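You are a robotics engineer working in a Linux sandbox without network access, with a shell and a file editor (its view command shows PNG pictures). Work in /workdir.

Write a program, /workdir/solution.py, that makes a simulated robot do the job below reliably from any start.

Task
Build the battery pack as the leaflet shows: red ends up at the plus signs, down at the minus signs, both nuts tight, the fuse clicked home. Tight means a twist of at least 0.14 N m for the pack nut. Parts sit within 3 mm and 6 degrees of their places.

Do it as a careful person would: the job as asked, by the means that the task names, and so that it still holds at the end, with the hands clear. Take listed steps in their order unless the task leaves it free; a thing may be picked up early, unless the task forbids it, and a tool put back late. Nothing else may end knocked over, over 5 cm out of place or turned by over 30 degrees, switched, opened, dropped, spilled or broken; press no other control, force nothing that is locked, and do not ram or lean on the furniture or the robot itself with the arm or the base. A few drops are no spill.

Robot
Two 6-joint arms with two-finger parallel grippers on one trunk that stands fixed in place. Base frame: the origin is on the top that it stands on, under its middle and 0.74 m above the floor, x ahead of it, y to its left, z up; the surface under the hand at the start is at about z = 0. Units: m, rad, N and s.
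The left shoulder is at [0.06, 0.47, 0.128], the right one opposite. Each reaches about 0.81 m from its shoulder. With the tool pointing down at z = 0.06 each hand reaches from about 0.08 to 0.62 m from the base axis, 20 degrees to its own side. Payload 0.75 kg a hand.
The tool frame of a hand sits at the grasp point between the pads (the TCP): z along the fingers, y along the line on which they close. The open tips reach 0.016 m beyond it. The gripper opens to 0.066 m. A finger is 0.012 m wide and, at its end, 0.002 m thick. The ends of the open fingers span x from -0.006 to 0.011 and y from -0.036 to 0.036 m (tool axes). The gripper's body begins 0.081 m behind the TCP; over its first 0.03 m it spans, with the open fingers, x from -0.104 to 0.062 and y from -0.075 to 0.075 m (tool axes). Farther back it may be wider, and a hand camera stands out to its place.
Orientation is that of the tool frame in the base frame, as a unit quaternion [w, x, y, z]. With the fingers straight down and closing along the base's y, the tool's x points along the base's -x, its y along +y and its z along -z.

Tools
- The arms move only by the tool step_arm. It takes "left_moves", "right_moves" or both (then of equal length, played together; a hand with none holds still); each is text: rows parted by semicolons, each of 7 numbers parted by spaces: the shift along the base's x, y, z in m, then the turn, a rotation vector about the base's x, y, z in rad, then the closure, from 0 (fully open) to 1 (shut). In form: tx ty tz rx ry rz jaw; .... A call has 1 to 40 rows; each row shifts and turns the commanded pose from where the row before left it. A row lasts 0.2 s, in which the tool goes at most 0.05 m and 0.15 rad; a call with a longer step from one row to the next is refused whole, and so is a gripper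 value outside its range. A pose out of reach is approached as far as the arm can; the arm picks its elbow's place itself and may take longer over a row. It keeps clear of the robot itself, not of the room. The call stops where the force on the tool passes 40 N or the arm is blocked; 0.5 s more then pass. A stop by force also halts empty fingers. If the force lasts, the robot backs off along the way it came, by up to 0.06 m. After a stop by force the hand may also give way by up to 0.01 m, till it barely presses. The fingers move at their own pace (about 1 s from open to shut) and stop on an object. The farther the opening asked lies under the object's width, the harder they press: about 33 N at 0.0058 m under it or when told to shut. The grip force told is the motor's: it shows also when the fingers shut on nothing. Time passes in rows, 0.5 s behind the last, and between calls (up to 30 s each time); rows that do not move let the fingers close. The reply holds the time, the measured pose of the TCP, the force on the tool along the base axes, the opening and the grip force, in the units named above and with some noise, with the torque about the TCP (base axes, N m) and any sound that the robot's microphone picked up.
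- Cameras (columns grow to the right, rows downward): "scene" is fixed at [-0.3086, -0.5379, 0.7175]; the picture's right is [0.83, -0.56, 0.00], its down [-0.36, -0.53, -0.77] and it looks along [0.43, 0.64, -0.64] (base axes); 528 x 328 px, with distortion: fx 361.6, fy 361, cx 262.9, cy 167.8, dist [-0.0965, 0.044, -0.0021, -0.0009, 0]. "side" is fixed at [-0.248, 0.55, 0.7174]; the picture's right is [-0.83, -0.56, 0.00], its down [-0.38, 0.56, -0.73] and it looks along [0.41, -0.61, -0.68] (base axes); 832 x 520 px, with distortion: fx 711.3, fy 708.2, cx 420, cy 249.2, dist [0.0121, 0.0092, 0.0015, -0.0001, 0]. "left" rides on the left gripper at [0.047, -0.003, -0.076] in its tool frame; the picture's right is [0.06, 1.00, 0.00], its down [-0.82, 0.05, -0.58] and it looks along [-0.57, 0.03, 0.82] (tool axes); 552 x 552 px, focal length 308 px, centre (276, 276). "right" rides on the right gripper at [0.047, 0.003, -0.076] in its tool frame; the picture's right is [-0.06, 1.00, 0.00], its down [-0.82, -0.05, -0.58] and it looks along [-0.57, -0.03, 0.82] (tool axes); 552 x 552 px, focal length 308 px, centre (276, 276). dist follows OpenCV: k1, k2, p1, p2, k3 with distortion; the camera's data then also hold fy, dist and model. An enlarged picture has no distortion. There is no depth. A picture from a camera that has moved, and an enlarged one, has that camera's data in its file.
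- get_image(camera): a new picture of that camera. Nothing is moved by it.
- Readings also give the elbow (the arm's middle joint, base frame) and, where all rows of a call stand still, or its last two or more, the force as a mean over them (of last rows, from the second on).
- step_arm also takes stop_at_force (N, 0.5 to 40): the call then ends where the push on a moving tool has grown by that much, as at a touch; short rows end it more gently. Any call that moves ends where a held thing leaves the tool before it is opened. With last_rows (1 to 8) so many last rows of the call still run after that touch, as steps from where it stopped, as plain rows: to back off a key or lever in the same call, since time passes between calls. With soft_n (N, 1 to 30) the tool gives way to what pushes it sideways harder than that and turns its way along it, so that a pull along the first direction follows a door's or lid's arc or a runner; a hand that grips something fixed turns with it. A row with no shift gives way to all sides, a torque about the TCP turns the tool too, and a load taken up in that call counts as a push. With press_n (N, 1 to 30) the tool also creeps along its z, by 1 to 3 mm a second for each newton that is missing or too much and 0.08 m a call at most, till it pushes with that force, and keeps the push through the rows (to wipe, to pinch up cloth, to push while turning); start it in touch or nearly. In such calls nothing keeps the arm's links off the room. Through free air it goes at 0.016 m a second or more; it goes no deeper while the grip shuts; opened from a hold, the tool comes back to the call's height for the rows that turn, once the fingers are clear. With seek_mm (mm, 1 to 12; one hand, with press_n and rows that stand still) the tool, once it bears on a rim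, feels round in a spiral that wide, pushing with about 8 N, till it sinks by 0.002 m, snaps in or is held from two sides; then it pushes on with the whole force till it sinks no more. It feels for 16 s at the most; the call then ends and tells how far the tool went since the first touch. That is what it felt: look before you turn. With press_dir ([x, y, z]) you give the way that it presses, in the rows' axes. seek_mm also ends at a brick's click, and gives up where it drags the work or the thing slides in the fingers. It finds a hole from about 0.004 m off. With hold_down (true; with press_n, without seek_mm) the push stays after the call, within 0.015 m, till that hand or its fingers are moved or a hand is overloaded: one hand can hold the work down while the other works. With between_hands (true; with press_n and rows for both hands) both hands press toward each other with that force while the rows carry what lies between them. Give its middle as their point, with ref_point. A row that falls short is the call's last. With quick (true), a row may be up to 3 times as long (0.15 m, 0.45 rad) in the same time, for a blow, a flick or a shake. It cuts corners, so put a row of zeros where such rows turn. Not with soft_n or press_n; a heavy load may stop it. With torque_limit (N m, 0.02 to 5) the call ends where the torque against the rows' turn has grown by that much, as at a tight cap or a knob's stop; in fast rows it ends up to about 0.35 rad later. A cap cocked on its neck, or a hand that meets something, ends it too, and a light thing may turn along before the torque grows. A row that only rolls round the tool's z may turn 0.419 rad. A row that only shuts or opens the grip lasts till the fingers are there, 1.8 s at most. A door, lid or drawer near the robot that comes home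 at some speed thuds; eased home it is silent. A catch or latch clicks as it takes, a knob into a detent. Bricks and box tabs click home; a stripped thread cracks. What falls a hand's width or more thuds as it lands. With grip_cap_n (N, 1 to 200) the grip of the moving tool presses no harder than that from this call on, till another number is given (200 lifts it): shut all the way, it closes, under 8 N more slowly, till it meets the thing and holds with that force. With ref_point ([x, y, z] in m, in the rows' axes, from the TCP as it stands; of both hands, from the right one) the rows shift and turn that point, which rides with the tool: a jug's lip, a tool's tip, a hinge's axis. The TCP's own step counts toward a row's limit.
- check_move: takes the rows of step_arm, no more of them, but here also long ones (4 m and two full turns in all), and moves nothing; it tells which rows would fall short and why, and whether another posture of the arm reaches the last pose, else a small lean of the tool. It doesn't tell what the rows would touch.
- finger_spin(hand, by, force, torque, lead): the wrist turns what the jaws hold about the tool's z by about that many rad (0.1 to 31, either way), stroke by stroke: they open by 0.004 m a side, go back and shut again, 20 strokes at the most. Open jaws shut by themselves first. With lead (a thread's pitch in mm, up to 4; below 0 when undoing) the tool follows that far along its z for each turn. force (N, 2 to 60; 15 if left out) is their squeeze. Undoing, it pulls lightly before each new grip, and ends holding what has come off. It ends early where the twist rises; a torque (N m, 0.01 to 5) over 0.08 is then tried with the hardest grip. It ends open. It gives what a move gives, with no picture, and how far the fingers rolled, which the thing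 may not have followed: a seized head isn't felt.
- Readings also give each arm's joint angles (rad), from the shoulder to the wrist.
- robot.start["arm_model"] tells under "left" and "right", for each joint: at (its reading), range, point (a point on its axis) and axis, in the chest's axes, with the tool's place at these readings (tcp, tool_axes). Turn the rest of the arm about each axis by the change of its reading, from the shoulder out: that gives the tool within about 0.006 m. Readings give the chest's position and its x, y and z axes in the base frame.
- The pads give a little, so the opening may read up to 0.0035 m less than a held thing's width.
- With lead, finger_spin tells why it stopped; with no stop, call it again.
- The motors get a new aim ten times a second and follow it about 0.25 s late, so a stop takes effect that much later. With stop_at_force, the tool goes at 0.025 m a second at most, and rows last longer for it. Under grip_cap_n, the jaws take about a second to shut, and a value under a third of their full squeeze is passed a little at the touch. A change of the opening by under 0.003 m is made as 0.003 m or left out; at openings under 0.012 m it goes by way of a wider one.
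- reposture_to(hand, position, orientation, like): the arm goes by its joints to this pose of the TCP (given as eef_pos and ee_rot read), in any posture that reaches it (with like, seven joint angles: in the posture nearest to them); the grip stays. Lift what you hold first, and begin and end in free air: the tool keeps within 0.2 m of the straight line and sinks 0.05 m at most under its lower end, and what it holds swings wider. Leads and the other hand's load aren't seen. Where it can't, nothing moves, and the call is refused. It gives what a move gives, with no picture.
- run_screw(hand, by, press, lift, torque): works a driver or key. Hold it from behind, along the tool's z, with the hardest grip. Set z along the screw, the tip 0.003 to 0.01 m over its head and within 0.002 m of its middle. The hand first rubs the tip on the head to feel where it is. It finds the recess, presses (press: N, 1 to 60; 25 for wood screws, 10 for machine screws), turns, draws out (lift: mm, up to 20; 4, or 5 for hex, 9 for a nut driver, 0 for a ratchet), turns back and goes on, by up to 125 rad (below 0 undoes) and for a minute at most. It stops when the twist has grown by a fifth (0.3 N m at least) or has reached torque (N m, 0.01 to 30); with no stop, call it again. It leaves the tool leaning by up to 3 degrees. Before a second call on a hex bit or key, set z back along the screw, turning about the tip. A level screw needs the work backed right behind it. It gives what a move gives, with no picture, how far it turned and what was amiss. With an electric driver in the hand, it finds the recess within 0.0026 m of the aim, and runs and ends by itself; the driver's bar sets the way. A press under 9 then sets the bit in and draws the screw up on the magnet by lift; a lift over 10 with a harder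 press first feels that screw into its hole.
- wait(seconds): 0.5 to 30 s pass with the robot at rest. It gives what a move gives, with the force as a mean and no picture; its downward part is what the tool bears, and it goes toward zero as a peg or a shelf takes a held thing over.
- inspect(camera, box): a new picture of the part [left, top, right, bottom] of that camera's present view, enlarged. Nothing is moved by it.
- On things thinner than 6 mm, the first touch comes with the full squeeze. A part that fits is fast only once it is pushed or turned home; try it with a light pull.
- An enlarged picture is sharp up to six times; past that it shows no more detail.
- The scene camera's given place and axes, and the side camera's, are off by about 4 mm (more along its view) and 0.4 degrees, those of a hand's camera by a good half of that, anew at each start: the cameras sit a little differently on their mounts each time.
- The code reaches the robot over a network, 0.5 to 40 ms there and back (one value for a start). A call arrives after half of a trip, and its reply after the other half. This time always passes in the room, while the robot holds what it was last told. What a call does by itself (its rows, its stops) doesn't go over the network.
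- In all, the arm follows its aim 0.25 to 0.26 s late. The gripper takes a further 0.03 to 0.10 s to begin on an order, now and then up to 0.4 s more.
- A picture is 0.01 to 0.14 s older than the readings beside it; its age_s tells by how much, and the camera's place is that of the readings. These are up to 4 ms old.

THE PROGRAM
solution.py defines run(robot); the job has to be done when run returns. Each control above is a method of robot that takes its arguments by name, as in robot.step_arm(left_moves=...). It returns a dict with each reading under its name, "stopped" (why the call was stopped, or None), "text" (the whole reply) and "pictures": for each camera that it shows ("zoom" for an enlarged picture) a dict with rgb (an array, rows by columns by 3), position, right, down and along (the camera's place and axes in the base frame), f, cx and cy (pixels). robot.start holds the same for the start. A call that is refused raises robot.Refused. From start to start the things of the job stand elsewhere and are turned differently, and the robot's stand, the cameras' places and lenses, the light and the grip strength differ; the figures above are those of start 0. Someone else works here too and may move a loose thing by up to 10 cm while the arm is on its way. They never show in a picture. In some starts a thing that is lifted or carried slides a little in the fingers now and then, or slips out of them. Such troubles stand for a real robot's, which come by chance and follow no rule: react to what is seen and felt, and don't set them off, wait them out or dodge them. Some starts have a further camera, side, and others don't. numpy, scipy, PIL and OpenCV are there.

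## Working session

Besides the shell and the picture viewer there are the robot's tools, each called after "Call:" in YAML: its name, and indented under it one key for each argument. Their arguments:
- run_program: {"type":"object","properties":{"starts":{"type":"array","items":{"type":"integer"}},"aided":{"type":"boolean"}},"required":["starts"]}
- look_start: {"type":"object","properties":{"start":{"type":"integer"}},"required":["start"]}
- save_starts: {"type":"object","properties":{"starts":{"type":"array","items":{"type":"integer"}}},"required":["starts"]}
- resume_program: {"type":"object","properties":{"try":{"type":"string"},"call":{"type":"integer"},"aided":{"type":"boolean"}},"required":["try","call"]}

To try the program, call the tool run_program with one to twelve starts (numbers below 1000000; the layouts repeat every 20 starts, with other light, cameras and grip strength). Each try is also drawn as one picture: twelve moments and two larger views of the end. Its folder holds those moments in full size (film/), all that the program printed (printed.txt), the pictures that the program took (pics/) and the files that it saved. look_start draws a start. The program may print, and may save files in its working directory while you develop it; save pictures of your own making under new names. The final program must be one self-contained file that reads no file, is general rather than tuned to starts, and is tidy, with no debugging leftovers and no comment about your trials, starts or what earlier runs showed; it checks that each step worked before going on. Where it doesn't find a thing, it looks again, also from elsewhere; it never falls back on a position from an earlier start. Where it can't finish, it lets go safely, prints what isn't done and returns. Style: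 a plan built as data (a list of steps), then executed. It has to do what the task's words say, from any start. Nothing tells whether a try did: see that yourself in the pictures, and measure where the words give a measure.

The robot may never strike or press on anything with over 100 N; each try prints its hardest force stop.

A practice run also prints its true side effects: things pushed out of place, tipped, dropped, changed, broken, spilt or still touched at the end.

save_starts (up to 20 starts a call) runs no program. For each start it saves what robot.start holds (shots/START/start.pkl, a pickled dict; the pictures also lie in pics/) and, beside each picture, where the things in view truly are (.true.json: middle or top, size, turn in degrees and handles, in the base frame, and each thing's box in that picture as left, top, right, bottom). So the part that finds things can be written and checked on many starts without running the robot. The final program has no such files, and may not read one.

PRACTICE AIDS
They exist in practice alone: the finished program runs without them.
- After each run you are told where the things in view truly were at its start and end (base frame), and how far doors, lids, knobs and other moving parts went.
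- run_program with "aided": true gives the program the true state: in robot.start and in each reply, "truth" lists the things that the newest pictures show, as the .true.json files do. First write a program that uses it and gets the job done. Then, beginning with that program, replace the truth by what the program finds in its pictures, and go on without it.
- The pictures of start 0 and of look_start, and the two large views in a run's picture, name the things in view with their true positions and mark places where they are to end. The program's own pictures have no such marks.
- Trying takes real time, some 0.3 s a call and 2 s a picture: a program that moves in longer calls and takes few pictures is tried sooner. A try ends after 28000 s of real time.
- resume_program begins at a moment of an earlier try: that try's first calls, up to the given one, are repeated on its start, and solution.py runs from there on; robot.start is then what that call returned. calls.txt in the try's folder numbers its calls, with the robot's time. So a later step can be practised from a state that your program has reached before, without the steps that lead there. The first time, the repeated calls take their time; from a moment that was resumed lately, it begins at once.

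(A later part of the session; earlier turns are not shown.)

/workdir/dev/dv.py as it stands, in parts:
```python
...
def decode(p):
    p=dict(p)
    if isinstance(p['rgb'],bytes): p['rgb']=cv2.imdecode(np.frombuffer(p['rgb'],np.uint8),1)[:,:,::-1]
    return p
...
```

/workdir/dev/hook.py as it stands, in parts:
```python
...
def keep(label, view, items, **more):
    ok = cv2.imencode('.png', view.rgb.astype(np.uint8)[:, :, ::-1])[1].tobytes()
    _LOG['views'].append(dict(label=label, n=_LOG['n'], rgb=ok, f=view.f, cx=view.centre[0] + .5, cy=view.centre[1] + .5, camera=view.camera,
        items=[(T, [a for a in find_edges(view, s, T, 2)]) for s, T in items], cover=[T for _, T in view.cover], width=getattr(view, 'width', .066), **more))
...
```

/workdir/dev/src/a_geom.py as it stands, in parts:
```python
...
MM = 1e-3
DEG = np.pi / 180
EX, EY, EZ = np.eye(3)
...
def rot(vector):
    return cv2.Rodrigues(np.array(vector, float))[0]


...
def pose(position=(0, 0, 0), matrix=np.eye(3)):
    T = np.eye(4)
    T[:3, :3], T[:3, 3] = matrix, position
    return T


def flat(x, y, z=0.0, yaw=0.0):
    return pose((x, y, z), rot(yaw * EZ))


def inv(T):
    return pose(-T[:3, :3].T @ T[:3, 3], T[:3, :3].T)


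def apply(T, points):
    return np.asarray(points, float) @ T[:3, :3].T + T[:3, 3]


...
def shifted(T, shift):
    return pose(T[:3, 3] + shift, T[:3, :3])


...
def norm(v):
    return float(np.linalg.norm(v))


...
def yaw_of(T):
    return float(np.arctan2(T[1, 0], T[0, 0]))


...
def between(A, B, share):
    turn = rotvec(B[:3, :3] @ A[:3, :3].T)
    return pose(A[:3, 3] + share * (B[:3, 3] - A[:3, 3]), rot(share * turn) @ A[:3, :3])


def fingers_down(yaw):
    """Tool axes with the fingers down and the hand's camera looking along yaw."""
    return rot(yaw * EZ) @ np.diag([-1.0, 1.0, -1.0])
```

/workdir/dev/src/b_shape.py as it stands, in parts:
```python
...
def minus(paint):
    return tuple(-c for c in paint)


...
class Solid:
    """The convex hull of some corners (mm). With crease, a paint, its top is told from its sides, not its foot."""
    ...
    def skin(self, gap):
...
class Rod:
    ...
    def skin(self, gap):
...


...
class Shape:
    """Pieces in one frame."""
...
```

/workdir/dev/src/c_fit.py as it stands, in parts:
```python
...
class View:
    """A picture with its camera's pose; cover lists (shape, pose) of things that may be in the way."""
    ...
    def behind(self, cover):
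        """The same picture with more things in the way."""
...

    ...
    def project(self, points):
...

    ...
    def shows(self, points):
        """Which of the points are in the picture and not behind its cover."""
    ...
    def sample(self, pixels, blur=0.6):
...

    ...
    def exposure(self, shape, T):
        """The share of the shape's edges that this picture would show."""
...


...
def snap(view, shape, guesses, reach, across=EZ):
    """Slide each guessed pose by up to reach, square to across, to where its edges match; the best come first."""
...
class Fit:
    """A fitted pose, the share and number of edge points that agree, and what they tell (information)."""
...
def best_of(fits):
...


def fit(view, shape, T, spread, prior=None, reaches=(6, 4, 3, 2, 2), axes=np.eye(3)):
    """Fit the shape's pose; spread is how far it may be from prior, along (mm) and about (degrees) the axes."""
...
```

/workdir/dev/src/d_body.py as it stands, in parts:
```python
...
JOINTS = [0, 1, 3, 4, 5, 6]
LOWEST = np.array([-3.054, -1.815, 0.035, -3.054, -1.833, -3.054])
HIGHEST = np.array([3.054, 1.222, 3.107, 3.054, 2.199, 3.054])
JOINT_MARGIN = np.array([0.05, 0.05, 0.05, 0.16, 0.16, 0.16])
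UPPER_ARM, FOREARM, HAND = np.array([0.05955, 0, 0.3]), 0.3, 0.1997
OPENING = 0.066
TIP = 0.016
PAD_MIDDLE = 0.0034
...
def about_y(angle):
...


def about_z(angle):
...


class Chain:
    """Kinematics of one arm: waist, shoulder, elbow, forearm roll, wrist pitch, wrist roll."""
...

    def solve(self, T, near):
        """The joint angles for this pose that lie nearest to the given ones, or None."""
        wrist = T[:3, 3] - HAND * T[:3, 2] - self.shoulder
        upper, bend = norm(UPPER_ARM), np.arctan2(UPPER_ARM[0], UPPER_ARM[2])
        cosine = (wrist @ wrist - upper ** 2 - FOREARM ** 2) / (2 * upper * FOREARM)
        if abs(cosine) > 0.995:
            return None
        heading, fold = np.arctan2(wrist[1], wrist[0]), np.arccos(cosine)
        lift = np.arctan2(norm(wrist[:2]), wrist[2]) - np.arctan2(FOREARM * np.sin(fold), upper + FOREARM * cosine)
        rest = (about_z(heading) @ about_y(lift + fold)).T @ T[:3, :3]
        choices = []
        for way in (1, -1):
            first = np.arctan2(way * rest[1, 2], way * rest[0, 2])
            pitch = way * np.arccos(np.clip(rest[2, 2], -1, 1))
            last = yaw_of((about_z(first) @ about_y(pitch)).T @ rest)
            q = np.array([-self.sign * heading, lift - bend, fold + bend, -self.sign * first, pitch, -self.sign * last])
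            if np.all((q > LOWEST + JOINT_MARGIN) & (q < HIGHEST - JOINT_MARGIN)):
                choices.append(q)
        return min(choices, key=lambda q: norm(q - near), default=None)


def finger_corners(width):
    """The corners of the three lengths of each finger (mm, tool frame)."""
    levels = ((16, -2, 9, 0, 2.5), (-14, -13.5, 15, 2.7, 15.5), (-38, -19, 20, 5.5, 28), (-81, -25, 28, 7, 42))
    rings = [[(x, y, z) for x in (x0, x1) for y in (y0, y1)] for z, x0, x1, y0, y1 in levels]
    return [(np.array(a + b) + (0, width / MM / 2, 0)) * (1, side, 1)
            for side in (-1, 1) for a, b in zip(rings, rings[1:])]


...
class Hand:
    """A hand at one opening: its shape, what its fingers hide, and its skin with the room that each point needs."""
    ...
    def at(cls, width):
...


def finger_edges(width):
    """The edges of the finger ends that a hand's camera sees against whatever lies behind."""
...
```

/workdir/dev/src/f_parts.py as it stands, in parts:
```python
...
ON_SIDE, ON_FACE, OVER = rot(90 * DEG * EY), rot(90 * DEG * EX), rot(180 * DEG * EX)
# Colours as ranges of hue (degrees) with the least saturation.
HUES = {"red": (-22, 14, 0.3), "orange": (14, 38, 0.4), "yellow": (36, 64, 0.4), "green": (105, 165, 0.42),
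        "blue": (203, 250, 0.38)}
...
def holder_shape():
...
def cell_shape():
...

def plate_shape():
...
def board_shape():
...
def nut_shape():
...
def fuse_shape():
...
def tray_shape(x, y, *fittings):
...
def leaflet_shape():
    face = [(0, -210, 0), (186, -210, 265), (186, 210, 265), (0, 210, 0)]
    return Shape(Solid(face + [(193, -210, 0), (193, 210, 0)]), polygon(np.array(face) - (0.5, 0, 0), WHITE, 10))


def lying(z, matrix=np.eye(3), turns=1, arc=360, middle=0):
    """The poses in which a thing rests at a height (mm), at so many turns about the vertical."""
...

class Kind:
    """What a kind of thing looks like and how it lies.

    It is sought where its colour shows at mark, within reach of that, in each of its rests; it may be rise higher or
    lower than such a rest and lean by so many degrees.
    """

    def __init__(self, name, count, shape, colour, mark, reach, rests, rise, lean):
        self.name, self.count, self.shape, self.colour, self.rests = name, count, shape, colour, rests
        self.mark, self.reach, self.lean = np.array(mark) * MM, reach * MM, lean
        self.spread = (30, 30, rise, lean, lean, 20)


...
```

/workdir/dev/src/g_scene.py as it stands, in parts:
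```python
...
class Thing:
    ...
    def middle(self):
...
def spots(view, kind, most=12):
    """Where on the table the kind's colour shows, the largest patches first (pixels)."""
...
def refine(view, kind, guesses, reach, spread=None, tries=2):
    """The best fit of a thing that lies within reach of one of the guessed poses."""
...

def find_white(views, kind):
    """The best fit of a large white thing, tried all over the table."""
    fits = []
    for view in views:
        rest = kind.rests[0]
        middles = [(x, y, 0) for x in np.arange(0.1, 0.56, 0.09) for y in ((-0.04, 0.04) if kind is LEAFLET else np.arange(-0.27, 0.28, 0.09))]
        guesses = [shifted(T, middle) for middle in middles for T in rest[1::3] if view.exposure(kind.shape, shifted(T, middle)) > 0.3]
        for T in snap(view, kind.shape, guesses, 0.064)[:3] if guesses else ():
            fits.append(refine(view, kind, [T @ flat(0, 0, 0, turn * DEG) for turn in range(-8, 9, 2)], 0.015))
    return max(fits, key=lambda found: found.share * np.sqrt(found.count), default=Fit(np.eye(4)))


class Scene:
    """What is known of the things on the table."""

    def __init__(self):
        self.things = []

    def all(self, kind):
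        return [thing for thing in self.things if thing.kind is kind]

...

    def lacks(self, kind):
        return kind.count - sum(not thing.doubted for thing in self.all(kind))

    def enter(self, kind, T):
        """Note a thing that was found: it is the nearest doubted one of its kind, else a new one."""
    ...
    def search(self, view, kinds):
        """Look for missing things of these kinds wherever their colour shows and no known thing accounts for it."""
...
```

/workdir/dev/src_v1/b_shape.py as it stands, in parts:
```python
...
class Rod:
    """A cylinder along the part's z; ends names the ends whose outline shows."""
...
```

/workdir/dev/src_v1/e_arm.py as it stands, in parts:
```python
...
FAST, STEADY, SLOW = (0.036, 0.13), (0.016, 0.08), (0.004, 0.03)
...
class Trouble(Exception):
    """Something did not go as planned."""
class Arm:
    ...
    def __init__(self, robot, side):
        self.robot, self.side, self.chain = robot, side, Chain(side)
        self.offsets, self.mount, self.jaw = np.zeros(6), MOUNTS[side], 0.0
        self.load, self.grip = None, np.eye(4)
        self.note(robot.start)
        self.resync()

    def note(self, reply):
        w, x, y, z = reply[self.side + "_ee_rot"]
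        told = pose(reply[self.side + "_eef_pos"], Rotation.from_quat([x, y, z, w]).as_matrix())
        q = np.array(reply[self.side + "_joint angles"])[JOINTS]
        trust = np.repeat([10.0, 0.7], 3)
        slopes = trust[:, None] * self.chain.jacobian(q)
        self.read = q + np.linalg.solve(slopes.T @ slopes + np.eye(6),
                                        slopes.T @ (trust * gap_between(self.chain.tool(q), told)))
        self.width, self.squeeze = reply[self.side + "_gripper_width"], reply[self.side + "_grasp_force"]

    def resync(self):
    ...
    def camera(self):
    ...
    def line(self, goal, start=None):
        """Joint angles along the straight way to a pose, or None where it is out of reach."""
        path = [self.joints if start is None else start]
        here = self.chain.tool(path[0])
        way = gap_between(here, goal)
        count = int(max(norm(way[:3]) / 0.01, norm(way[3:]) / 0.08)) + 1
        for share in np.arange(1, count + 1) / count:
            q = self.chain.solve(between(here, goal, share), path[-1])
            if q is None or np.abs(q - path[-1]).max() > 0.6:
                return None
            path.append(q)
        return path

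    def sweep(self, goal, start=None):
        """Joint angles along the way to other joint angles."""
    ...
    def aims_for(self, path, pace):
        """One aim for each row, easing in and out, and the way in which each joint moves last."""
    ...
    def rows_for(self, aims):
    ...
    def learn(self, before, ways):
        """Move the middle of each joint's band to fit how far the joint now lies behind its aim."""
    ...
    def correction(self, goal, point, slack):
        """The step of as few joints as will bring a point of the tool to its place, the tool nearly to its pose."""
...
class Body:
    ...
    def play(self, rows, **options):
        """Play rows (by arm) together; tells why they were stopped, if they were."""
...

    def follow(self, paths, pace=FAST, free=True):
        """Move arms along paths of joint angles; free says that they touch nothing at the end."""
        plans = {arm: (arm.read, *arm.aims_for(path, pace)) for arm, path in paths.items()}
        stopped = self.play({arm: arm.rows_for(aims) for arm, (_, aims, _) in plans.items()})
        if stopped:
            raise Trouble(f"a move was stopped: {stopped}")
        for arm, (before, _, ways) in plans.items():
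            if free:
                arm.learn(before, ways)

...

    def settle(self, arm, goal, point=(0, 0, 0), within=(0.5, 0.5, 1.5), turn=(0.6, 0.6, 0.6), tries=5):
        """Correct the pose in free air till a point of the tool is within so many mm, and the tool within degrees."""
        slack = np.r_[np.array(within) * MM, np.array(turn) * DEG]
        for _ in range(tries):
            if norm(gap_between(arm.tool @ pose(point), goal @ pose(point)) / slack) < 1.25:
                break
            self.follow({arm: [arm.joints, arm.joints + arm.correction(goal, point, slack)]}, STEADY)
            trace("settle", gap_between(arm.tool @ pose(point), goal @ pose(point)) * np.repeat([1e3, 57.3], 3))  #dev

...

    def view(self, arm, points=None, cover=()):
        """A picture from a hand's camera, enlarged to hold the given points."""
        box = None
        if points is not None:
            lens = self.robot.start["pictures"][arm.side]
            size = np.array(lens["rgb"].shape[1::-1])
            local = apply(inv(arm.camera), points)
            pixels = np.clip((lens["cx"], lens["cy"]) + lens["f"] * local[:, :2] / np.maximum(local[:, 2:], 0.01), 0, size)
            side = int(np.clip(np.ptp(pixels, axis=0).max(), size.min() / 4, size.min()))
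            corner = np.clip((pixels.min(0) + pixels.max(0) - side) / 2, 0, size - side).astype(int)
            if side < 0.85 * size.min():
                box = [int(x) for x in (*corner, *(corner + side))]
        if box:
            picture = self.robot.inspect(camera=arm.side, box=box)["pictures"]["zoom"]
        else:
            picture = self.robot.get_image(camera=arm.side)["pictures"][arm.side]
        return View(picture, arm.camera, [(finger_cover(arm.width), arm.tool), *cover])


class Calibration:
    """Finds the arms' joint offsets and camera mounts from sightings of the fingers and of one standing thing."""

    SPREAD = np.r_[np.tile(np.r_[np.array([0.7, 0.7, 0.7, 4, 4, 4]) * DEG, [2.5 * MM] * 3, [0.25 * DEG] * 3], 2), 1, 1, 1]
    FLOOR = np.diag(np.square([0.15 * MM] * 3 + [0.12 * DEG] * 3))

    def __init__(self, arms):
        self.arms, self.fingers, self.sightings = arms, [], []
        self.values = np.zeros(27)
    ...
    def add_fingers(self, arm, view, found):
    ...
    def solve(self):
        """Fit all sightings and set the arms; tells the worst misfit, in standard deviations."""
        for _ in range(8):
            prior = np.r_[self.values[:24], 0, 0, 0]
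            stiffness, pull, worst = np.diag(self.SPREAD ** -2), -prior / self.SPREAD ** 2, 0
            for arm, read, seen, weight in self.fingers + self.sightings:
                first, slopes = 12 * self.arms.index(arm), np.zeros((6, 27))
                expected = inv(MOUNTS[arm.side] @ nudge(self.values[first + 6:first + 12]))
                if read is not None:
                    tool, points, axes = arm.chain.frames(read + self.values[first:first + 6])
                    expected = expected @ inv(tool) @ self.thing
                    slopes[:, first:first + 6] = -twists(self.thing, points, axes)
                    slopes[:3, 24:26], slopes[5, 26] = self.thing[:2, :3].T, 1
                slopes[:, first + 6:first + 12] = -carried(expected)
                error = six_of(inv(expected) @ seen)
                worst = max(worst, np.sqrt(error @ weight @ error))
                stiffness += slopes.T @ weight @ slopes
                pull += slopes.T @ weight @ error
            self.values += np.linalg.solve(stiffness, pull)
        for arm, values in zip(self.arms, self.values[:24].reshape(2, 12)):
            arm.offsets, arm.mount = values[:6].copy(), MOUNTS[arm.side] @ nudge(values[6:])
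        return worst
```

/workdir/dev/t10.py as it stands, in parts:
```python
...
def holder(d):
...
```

View /workdir/dev/t.png

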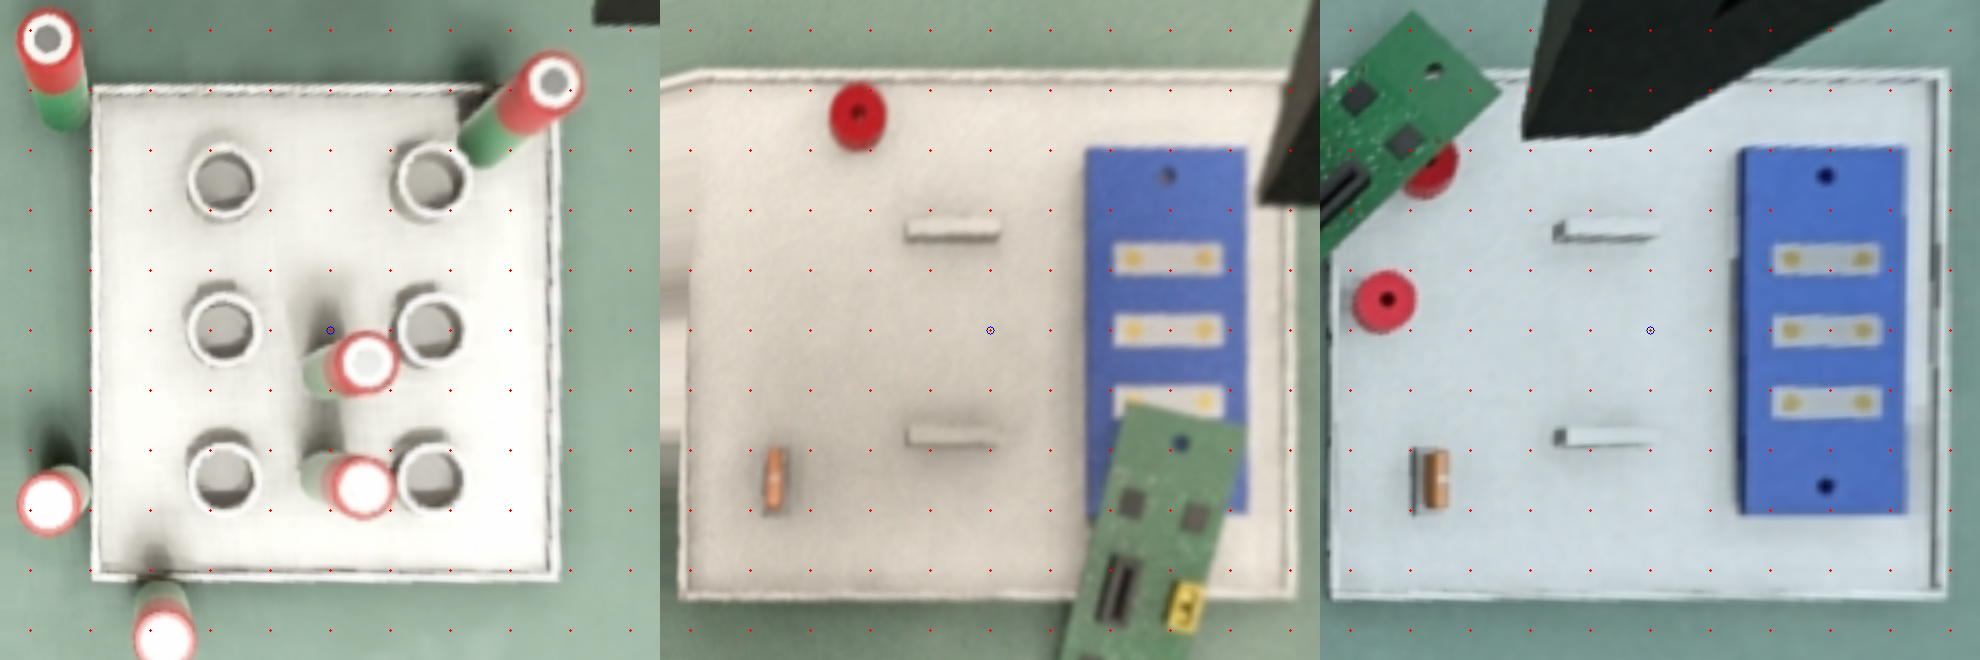

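```bash
cd /workdir/dev && python - <<'E'
import re
# ---- body: single wrist branch
s=open('src/d_body.py').read()
s=s.replace('''LOWEST = np.array([-3.054, -1.815, 0.035, -3.054, -1.833, -3.054])
HIGHEST = np.array([3.054, 1.222, 3.107, 3.054, 2.199, 3.054])
JOINT_MARGIN = np.array([0.05, 0.05, 0.05, 0.16, 0.16, 0.16])
''','''LOWEST = np.array([-3.0, -1.75, 0.1, -2.88, 0.33, -2.88])
HIGHEST = np.array([3.0, 1.16, 3.04, 2.88, 2.05, 2.88])
''')
i=s.index('    def solve(self, T, near)'); j=s.index('def finger_corners')
s=s[:i]+'''    def solve(self, T):
        """The joint angles for this pose, with the elbow up and the wrist bent forward, or None."""
        wrist = T[:3, 3] - HAND * T[:3, 2] - self.shoulder
        upper, bend = norm(UPPER_ARM), np.arctan2(UPPER_ARM[0], UPPER_ARM[2])
        cosine = (wrist @ wrist - upper ** 2 - FOREARM ** 2) / (2 * upper * FOREARM)
        if abs(cosine) > 0.96:
            return None
        heading, fold = np.arctan2(wrist[1], wrist[0]), np.arccos(cosine)
        lift = np.arctan2(norm(wrist[:2]), wrist[2]) - np.arctan2(FOREARM * np.sin(fold), upper + FOREARM * cosine)
        rest = (about_z(heading) @ about_y(lift + fold)).T @ T[:3, :3]
        first, pitch = np.arctan2(rest[1, 2], rest[0, 2]), np.arccos(np.clip(rest[2, 2], -1, 1))
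        last = yaw_of((about_z(first) @ about_y(pitch)).T @ rest)
        q = np.array([-self.sign * heading, lift - bend, fold + bend, -self.sign * first, pitch, -self.sign * last])
        return q if np.all((q > LOWEST) & (q < HIGHEST)) else None

    def strain(self, q):
        """How awkward a posture is: it grows near the ends of the joints' ranges and of the arm's reach."""
        spare = np.minimum(q - LOWEST, HIGHEST - q)
        return float(np.sum(np.clip(1 - spare / 0.3, 0, 1) ** 2) + np.clip((1.2 - q[2]) / 0.5, 0, 2) ** 2)


'''+s[j:]
open('src/d_body.py','w').write(s)

s=open('src/e_arm.py').read()
s=s.replace('''        self.load, self.grip = None, np.eye(4)
''','''        self.load, self.grasp, self.grip = None, None, np.eye(4)
        lens = robot.start["pictures"][side]
        self.focus, self.centre, self.size = lens["f"], (lens["cx"], lens["cy"]), np.array(lens["rgb"].shape[1::-1])
''').replace('self.robot, self.side, self.chain = robot, side, Chain(side)','self.side, self.chain = side, Chain(side)')
s=s.replace("q = self.chain.solve(between(here, goal, share), path[-1])","q = self.chain.solve(between(here, goal, share))")
s=s.replace('''        self.width, self.squeeze = reply[self.side + "_gripper_width"], reply[self.side + "_grasp_force"]
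''','''        self.width = reply[self.side + "_gripper_width"]
        if self.load:
            self.load.pose = self.tool @ self.grip
''')
i=s.index('    def follow(self'); j=s.index('    def settle(')
s=s[:i]+'''    def follow(self, routes, pace=FAST, free=True):
        """Move arms along routes (paths of joint angles, one after another); free: they touch nothing at the end."""
        rows, ends = {}, {}
        for arm, route in routes.items():
            plans = [arm.aims_for(path, pace) for path in route]
            rows[arm] = arm.rows_for([aim for aims, _ in plans for aim in aims])
            ends[arm] = route[-1][0] - arm.offsets, plans[-1][1]
        stopped = self.play(rows)
        if stopped:
            raise Trouble(f"a move was stopped: {stopped}")
        for arm in routes if free else ():
            arm.learn(*ends[arm])

    def straight(self, arm, goal, pace=STEADY, free=True):
        path = arm.line(goal)
        if path is None:
            raise Trouble(f"the {arm.side} arm does not reach")
        self.follow({arm: [path]}, pace, free)

'''+s[j:]
s=s.replace("self.follow({arm: [arm.joints, arm.joints + arm.correction(goal, point, slack)]}, STEADY)","self.follow({arm: [[arm.joints, arm.joints + arm.correction(goal, point, slack)]]}, STEADY)")
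i=s.index('    def view(self'); j=s.index('class Calibration')
s=s[:i]+'''    def view(self, arm, points=None):
        """A picture from a hand's camera, enlarged to hold the given points."""
        box = None
        if points is not None:
            local = apply(inv(arm.camera), points)
            depth = np.maximum(local[:, 2:], 0.01)
            pixels = np.clip(arm.centre + arm.focus * local[:, :2] / depth, 0, arm.size)
            least = max(arm.size.min() / 4, 0.085 * arm.focus / depth.mean())
            side = int(min(max(1.15 * np.ptp(pixels, axis=0).max() + 20, least), arm.size.min()))
            corner = np.clip((pixels.min(0) + pixels.max(0) - side) / 2, 0, arm.size - side).astype(int)
            if side < 0.85 * arm.size.min():
                box = [int(x) for x in (*corner, *(corner + side))]
        if box:
            picture = self.robot.inspect(camera=arm.side, box=box)["pictures"]["zoom"]
        else:
            picture = self.robot.get_image(camera=arm.side)["pictures"][arm.side]
        return View(picture, arm.camera, [(Hand.at(each.width).cover if each is arm else Hand.at(each.width).shape,
                                           each.tool) for each in self.arms])


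'''+s[j:]
s=s.replace('''                worst = max(worst, np.sqrt(error @ weight @ error))
''','''                worst = max(worst, np.sqrt(error @ weight @ error))
                weight = weight / (1 + (error @ weight @ error) / 9 * (round > 3))
''').replace("for _ in range(8):\n            prior","for round in range(10):\n            prior").replace("round > 3","turn > 3").replace("for round in","for turn in")
open('src/e_arm.py','w').write(s)

s=open('src/f_parts.py').read()
s=s.replace('"orange": (14, 38, 0.4), "yellow": (36, 64, 0.4)','"orange": (14, 38, 0.3), "yellow": (36, 64, 0.3)')
s=s.replace("(186, -210, 265), (186, 210, 265)","(178, -210, 256), (178, 210, 256)")
i=s.index('class Kind')
s=s[:i]+'''class Grasp:
    """A way to hold a thing: the fingers pass point going along approach, by depth, and close on width (all mm)."""

    def __init__(self, point, approach, closing, depth, width, gap, middle=PAD_MIDDLE / MM, cost=0.0):
        across = np.cross(closing, approach)
        self.pose = pose((np.array(point) + approach * (depth - TIP / MM) - across * middle) * MM,
                         np.c_[across, closing, approach])
        self.depth, self.width, self.cost = depth * MM, width * MM, cost
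        self.opening = min(OPENING, (width + 2 * gap) * MM)


def around(count):
    return [rot(2 * np.pi * k / count * EZ) for k in range(count)]


def cell_grasps():
    ends = [Grasp((0, 0, 32.5 * end), -end * EZ, spin @ EY, 13, 18, 5, 2) for end in (1, -1) for spin in around(24)]
    sides = [Grasp((0, 0, along), spin @ about_y(lean * DEG) @ EX, way * spin @ EY, 6, 18, 6, cost=2 + abs(lean) / 30)
             for spin in around(12) for way in (1, -1) for along, lean in ((-12, 0), (12, 0), (-16, -30), (16, 30))]
    return ends + sides


def grasps_across(points, depth, width, gap):
    """From above, closing along y, either way round; the first point is the best."""
    return [Grasp(point, -EZ, way * EY, depth, width, gap, cost=0.3 * bool(rank))
            for rank, point in enumerate(points) for way in (1, -1)]


class Kind:
    """What a kind of thing looks like, how it lies and how it is held.

    It is sought where its colour shows at mark, within reach of that, in each of its rests; it may be rise higher or
    lower than such a rest and lean by so many degrees. Turned about its z by a turn over folds it is the same.
    """

    def __init__(self, name, shape, rests, count=1, colour=None, mark=(0, 0, 0), reach=0, rise=1.0, lean=0.2, folds=1,
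                 grasps=()):
        self.name, self.shape, self.rests, self.count, self.colour = name, shape, rests, count, colour
        self.mark, self.reach, self.spread = np.array(mark) * MM, reach * MM, (30, 30, rise, lean, lean, 20)
        self.turns, self.grasps = [pose(matrix=spin) for spin in around(folds)], grasps
        self.skin = shape.skin(4 * MM) if grasps else None


LEAFLET = Kind("leaflet", leaflet_shape(), [lying(0, turns=9, arc=36)])
CELL_TRAY = Kind("cell tray", tray_shape(80, 85, *(Rod(x, y, (4, 18), 12.5) for x in (-35, 35) for y in (-50, 0, 50))),
                 [lying(0, turns=15, arc=75)])
LID_TRAY = Kind("lid tray", tray_shape(105, 90, box((-79, -69), (-62, -38), (4, 12)),
                                       *(box((-28, 3), (y - 2.5, y + 2.5), (4, 16)) for y in (-35, 35))),
                [lying(0, turns=15, arc=75)])
HOLDER = Kind("holder", holder_shape(), [lying(0, turns=36)], 1, "blue", (0, 0, 25), 36, 0.7,
              grasps=[Grasp((way * x, 0, 26), -EZ, way * EY, 12, 52, 7, cost=cost)
                      for way in (1, -1) for x, cost in ((18, 0), (-24, 0.5))])
CELL = Kind("cell", cell_shape(), [lying(35), lying(11, ON_SIDE, 24)], 6, "red", (0, 0, 25), 12, 2.5, 3, 24, cell_grasps())
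PLATE = Kind("plate", plate_shape(), [lying(14, turns=24, arc=180)], 1, "blue", (0, 0, 0), 55, 2.5, 3, 2,
             grasps_across([(x, 0, 0) for x in (0, -20, 20)], 6.5, 54, 6))
BOARD = Kind("board", board_shape(), [lying(14, turns=36)], 1, "yellow", (0, 13, 7), 8, 5, 8,
             grasps=grasps_across([(0, 1.7, 9)], 7, 30.7, 5))
NUT = Kind("nut", nut_shape(), [lying(16)], 2, "red", (0, 0, -3), 8, 2.5, 12, 24,
           [Grasp((0, 0, 0), -EZ, spin @ EY, 8, 20, 4, 0) for spin in around(24)])
FUSE = Kind("fuse", fuse_shape(), [lying(24, turns=18, arc=180)], 1, "orange", (0, 0, -3), 6, 1, 1.5, 2,
            grasps_across([(0, 0, 0)], 8, 5, 5))
WHITE_THINGS, LOOSE = (LEAFLET, LID_TRAY, CELL_TRAY), (CELL, BOARD, PLATE, NUT, FUSE)
FIXTURES = Shape(Rod(0, 0, (0, 45), 58), Rod(0, 0, (45, 115), 42),
                 Solid([(x + dx, dy, z) for x, z in ((0, 110), (-300, 500)) for dx in (-30, 30) for dy in (-25, 25)]),
                 *(Rod(60, y, zs, radius) for y in (-470, 470) for zs, radius in (((0, 15), 108), ((15, 190), 70))))
'''
open('src/f_parts.py','w').write(s)

s=open('src/g_scene.py').read()
i=s.index('def find_white'); j=s.index('class Scene')
s=s[:i]+'''def find_white(views, kind):
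    """The best fit of a large white thing, tried where the table looks whitest."""
    fits = []
    grid = np.array([(x, y, 0) for x in np.arange(0.05, 0.6, 0.03) for y in np.arange(-0.36, 0.37, 0.03)])
    for view in views:
        if kind is LEAFLET:
            places = [(x, y, 0) for x in np.arange(0.25, 0.56, 0.075) for y in (-0.04, 0.04)]
        else:
            free = grid[view.shows(grid)]
            places = free[np.argsort(view.sample(view.project(free)[None], 18.0)[0] @ minus(WHITE))[:1]] if len(free) else ()
        guesses = [shifted(T, place) for place in places for T in kind.rests[0][1::3]]
        guesses = [T for T in guesses if view.exposure(kind.shape, T) > 0.3]
        for T in snap(view, kind.shape, guesses, 0.07)[:2] if guesses else ():
            fits.append(refine(view, kind, [T @ flat(0, 0, 0, turn * DEG) for turn in range(-8, 9, 2)], 0.015))
    return max(fits, key=lambda found: found.share * np.sqrt(found.count), default=Fit(np.eye(4)))


'''+s[j:]
s=s.replace('''    def lacks(self, kind):''','''    def distance(self, points, without=()):
        """How far each point is from the table and the things on it."""
        distance = np.minimum(points[:, 2], FIXTURES.distance(points))
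        for thing in self.things:
            if thing not in without:
                distance = np.minimum(distance, thing.shape.distance(apply(inv(thing.pose), points)))
        return distance

    def lacks(self, kind):''')
open('src/g_scene.py','w').write(s)
E
cat > t19.py <<'E'
exec(open('dv.py').read())
import time
def load(s,label):
    L=pickle.load(open(f'../runs/010_start{s}/log.pkl','rb'))
    return L,[View(decode(v),v['camera'],[(Hand.at(.066).cover,v['cover'][0])]) for v in L['views'] if v['label']==label]
ims=[];lab=[]
trace=lambda *a:None
for s in map(int,sys.argv[1].split(',')):
    L,V=load(s,'survey'); sc=Scene(); t0=time.time(); print('==',s)
    for k in WHITE_THINGS:
        F=find_white([v.behind([(t.shape,t.pose) for t in sc.things]+[(FIXTURES,np.eye(4))]) for v in V],k); print(k.name,round(F.share,2),F.count,F.pose[:3,3]*1e3,round(yaw_of(F.pose)/DEG),[(t['centre'],t['yaw']) for t in L['truth'] if k.name in t['name']],round(time.time()-t0,1)); sc.enter(k,F.pose)
    for k in (HOLDER,*LOOSE):
        for v in V: sc.search(v,[k])
    print('lacks',{k.name:sc.lacks(k) for k in (HOLDER,CELL,BOARD,PLATE,NUT,FUSE)},round(time.time()-t0,1))
    print(' '.join(f"{t.kind.name}:{min([norm(t.middle[:2]-u['centre'][:2]) for u in L['truth'] if t.kind.name in u['name'].split()[-1]] or [9])*1e3:.0f}" for t in sc.things[3:]))
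E
python t19.py 0,3,7,10,11,14,15,18; python -c "
exec(open('dv.py').read())
import time; t=time.time(); h=Hand.at(.03); print(len(h.skin),time.time()-t,[len(k.skin) for k in LOOSE])"
```

```text
== 0
leaflet 1.0 69 [286.85  34.54   0.68] 0 [([0.381, 0.031, 0.133], -91.0)] 2.3
lid tray 0.94 122 [ 141.61 -198.6     0.81] -1 [([0.141, -0.198, 0.008], -92.0)] 3.8
cell tray 0.96 106 [136.61 224.82   0.02] 0 [([0.14, 0.225, 0.009], -90.0)] 4.9
lacks {'holder': 0, 'cell': 0, 'board': 0, 'plate': 0, 'nut': 0, 'fuse': 1} 12.1
holder:2 cell:4 cell:4 cell:3 cell:3 cell:3 cell:3 board:1 plate:1 nut:0 nut:1
== 3
leaflet 1.0 77 [330.45 -15.41  -1.76] 4 [([0.426, -0.009, 0.133], -86.0)] 2.0
lid tray 1.0 130 [ 186.75 -189.37    1.55] 0 [([0.19, -0.19, 0.008], -90.0)] 3.7
cell tray 0.94 103 [193.9  206.96   1.41] 15 [([0.198, 0.208, 0.009], -75.0)] 4.7
lacks {'holder': 0, 'cell': 0, 'board': 0, 'plate': 0, 'nut': 0, 'fuse': 0} 11.8
holder:14 cell:3 cell:1 cell:2 cell:5 cell:2 cell:4 board:3 plate:3 nut:123 nut:4 fuse:3
== 7
leaflet 1.0 80 [450.97  83.24   0.49] 5 [([0.535, 0.09, 0.133], -86.0)] 1.9
lid tray 0.93 99 [ 290.25 -144.13   -1.04] 0 [([0.29, -0.14, 0.008], -90.0)] 3.0
cell tray 0.93 102 [297.21 252.09  -0.19] 0 [([0.29, 0.255, 0.009], -90.0)] 4.3
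lacks {'holder': 0, 'cell': 0, 'board': 0, 'plate': 0, 'nut': 0, 'fuse': 0} 14.1
holder:7 cell:6 cell:10 cell:9 cell:9 cell:7 cell:6 board:5 plate:4 nut:3 nut:1 fuse:3
== 10
leaflet 1.0 64 [493.88  -5.82   1.37] -2 [([0.588, -0.016, 0.133], -93.0)] 2.1
lid tray 0.96 125 [ 341.38 -186.07    0.51] 6 [([0.344, -0.191, 0.008], -84.0)] 3.6
cell tray 0.89 98 [320.57 214.72   0.21] 4 [([0.324, 0.212, 0.009], -86.0)] 5.1
lacks {'holder': 0, 'cell': 0, 'board': 0, 'plate': 0, 'nut': 0, 'fuse': 0} 14.2
holder:2 cell:3 cell:4 cell:4 cell:5 cell:3 cell:5 board:5 plate:5 nut:4 nut:3 fuse:4
== 11
leaflet 1.0 65 [441.34 -18.37  -0.86] -2 [([0.527, -0.021, 0.133], -92.0)] 2.0
lid tray 0.88 114 [ 295.45 -229.67    0.71] -3 [([0.289, -0.23, 0.008], -93.0)] 3.6
cell tray 0.95 104 [294.99 155.16   0.22] 0 [([0.29, 0.155, 0.009], -90.0)] 4.9
lacks {'holder': 0, 'cell': 0, 'board': 0, 'plate': 0, 'nut': 1, 'fuse': 0} 16.9
holder:5 cell:7 cell:7 cell:9 cell:8 cell:7 cell:4 board:6 plate:7 nut:8 fuse:6
== 14
leaflet 0.72 68 [395.09  81.06   1.53] 1 [([0.486, 0.184, 0.133], -89.0)] 3.1
lid tray 1.0 80 [ 238.38 -138.26   -0.37] 0 [([0.24, -0.14, 0.008], -90.0)] 4.5
cell tray 0.93 102 [239.06 255.26   0.6 ] 0 [([0.24, 0.255, 0.009], -90.0)] 5.9
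lacks {'holder': 0, 'cell': 0, 'board': 0, 'plate': 0, 'nut': 0, 'fuse': 0} 12.7
holder:1 cell:2 cell:2 cell:1 cell:0 cell:1 cell:0 board:1 plate:2 nut:2 nut:3 fuse:2
== 15
leaflet 0.99 76 [388.25  -2.61   1.85] -2 [([0.48, -0.005, 0.133], -92.0)] 2.2
lid tray 0.88 100 [ 237.28 -155.66    0.53] -3 [([0.239, -0.155, 0.008], -92.0)] 3.9
cell tray 0.96 106 [242.54 255.23   1.06] 0 [([0.24, 0.255, 0.009], -90.0)] 5.2
lacks {'holder': 0, 'cell': 0, 'board': 0, 'plate': 0, 'nut': 0, 'fuse': 0} 19.3
holder:3 cell:3 cell:5 cell:6 cell:1 cell:3 cell:6 board:1 plate:1 nut:2 nut:2 fuse:2
== 18
leaflet 1.0 82 [397.83  46.53  -1.63] -2 [([0.482, 0.038, 0.133], -92.0)] 2.1
lid tray 0.94 101 [ 246.07 -138.72   -0.58] 0 [([0.24, -0.14, 0.008], -90.0)] 3.6
cell tray 0.91 100 [247.   254.44  -0.14] 0 [([0.24, 0.255, 0.009], -90.0)] 5.0
lacks {'holder': 0, 'cell': 0, 'board': 0, 'plate': 0, 'nut': 1, 'fuse': 0} 10.7
holder:9 cell:9 cell:6 cell:7 cell:9 cell:7 cell:8 board:9 plate:7 nut:10 fuse:7Traceback (most recent call last):
  File "<string>", line 2, in <module>
    exec(open('dv.py').read())
    ~~~~^^^^^^^^^^^^^^^^^^^^^^
  File "<string>", line 3, in <module>
    import time; t=time.time(); h=Hand.at(.03); print(len(h.skin),time.time()-t,[len(k.skin) for k in LOOSE])
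                                          ^^^^^^^^
NameError: name '__file__' is not defined. Did you mean: '__name__'?
```

```bash
cd /workdir/dev && sed -i 's/for y in (-0.04, 0.04)\]/for y in np.arange(-0.2, 0.21, 0.1)]/' src/g_scene.py && cat > src/h_work.py <<'E'
# ---------------------------------------------------------------- looking, travelling, picking and handing over

STAND_OFF = 0.04
TRAVEL_ROOM = 0.006


def backed(T, distance):
    return T @ pose((0, 0, -distance))


def looking_down(position, yaw=0.0, pitch=0.0):
    """A tool pose with the fingers down, leaning forward by pitch, and the camera looking along yaw."""
    return pose(position, rot(yaw * EZ) @ about_y(-pitch) @ fingers_down(0))


def level(T):
    return flat(*T[:2, 3], 0, yaw_of(T))


class Worker(Body):
    """The robot with what it knows of the table."""

    def __init__(self, robot):
        super().__init__(robot)
        self.scene = Scene()

    # -- room

    def room(self, arm, tool, width=None, without=(), load=None, apart=None):
        """The spare room round a hand at a tool pose, and round a load given as (thing, grip).

        apart is the other hand as (tool pose, width) if not where it is now, or False to leave it out.
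        """
        hand, other = Hand.at(arm.width if width is None else width), self.other(arm)
        points, needs = hand.skin, hand.room
        if load:
            points = np.vstack([points, apply(load[1], load[0].kind.skin)])
            needs, without = np.r_[needs, np.zeros(len(load[0].kind.skin))], (*without, load[0])
        points = apply(tool, points)
        distance = self.scene.distance(points, without)
        if apart is not False:
            there, opening = apart or (other.tool, other.width)
            distance = np.minimum(distance, Hand.at(opening).shape.distance(apply(inv(there), points)))
        return float(np.min(distance - needs))

    def room_on(self, arm, path, width):
        load = (arm.load, arm.grip) if arm.load else None
        least = np.inf
        for q in path[::2] + path[-1:]:
            least = min(least, self.room(arm, arm.chain.tool(q), width, load=load))
            if least < -0.004:
                break
        return least

    def routes(self, arm, goal):
        """Ways to some joint angles: direct, by way of higher places, and by way of the arm's resting place."""
        yield [arm.sweep(goal)]
        here, there = arm.tool, arm.chain.tool(goal)
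        for height, by_rest in itertools.product((0.13, 0.17, 0.22, 0.3), (False, True)):
            up = arm.line(shifted(here, EZ * max(0.0, height - here[2, 3])))
            down = arm.line(shifted(there, EZ * max(0.0, height - there[2, 3])), goal)
            if up and down:
                stops = [up[-1], *[self.resting(arm)] * by_rest, down[-1]]
                paths = [up, *(arm.sweep(b, a) for a, b in zip(stops, stops[1:])), down[::-1]]
                yield [path for path in paths if np.abs(path[-1] - path[0]).max() > 0.004] or paths

    def travel(self, arm, goal, opening=None):
        """Take a hand to a pose by a clear way, its empty fingers going to an opening."""
        q = arm.chain.solve(goal)
        if q is None:
            raise Trouble(f"the {arm.side} arm does not reach")
        width = max(arm.width, opening or 0)
        enough = min(TRAVEL_ROOM, *(self.room_on(arm, [end], width) - 0.001 for end in (arm.joints, q)))
        for route in self.routes(arm, q):
            if all(self.room_on(arm, path, width) >= enough for path in route):
                if opening:
                    arm.jaw = 1 - opening / OPENING
                return self.follow({arm: route})
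        raise Trouble(f"no way is clear for the {arm.side} hand")

    def resting(self, arm):
        return arm.chain.solve(looking_down((0.15, 0.27 * arm.chain.sign, 0.26), -0.6 * arm.chain.sign))

    def rest(self, arm):
        if np.abs(arm.joints - self.resting(arm)).max() > 0.1:
            self.travel(arm, arm.chain.tool(self.resting(arm)))

    def make_way(self, arm, goal):
        """Send the other hand to rest if it is near where this one is going."""
        other = self.other(arm)
        if norm((other.tool - goal)[:2, 3]) < 0.3 or other.tool[1, 3] * other.chain.sign < 0.1:
            self.rest(other)

    # -- looking

    def calibrate(self, views):
        """Find the arms' true joint angles and cameras from pictures of their fingers and of the holder."""
        calibration = Calibration(self.arms)
        for arm, view, read in views[:2]:
            edges, tool, bare = finger_edges(arm.width), arm.chain.tool(read), copy.copy(view)
            bare.cover, along = [], view.camera[:3, 2]
            guesses = snap(bare, edges, [shifted(tool, along * depth * MM) for depth in (-6, -3, 0, 3, 6)], 0.008, along)
            found = best_of(fit(bare, edges, T, (4, 4, 4, 0.3, 0.3, 0.3), tool) for T in guesses)
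            keep("fingers", bare, [(edges, found.pose)])  #dev
            if found.share > 0.75:
                calibration.add_fingers(arm, view, found)
        rough = (30, 30, 20, 4, 4, 20)
        found = Fit(np.eye(4))
        for pixel, view in sorted(((rank, pixel, view) for _, view, _ in views for rank, pixel in enumerate(spots(view, HOLDER, 16))),
                                  key=lambda row: 0):
            pass
        return calibration
E
echo
```

```text
(no output)
```

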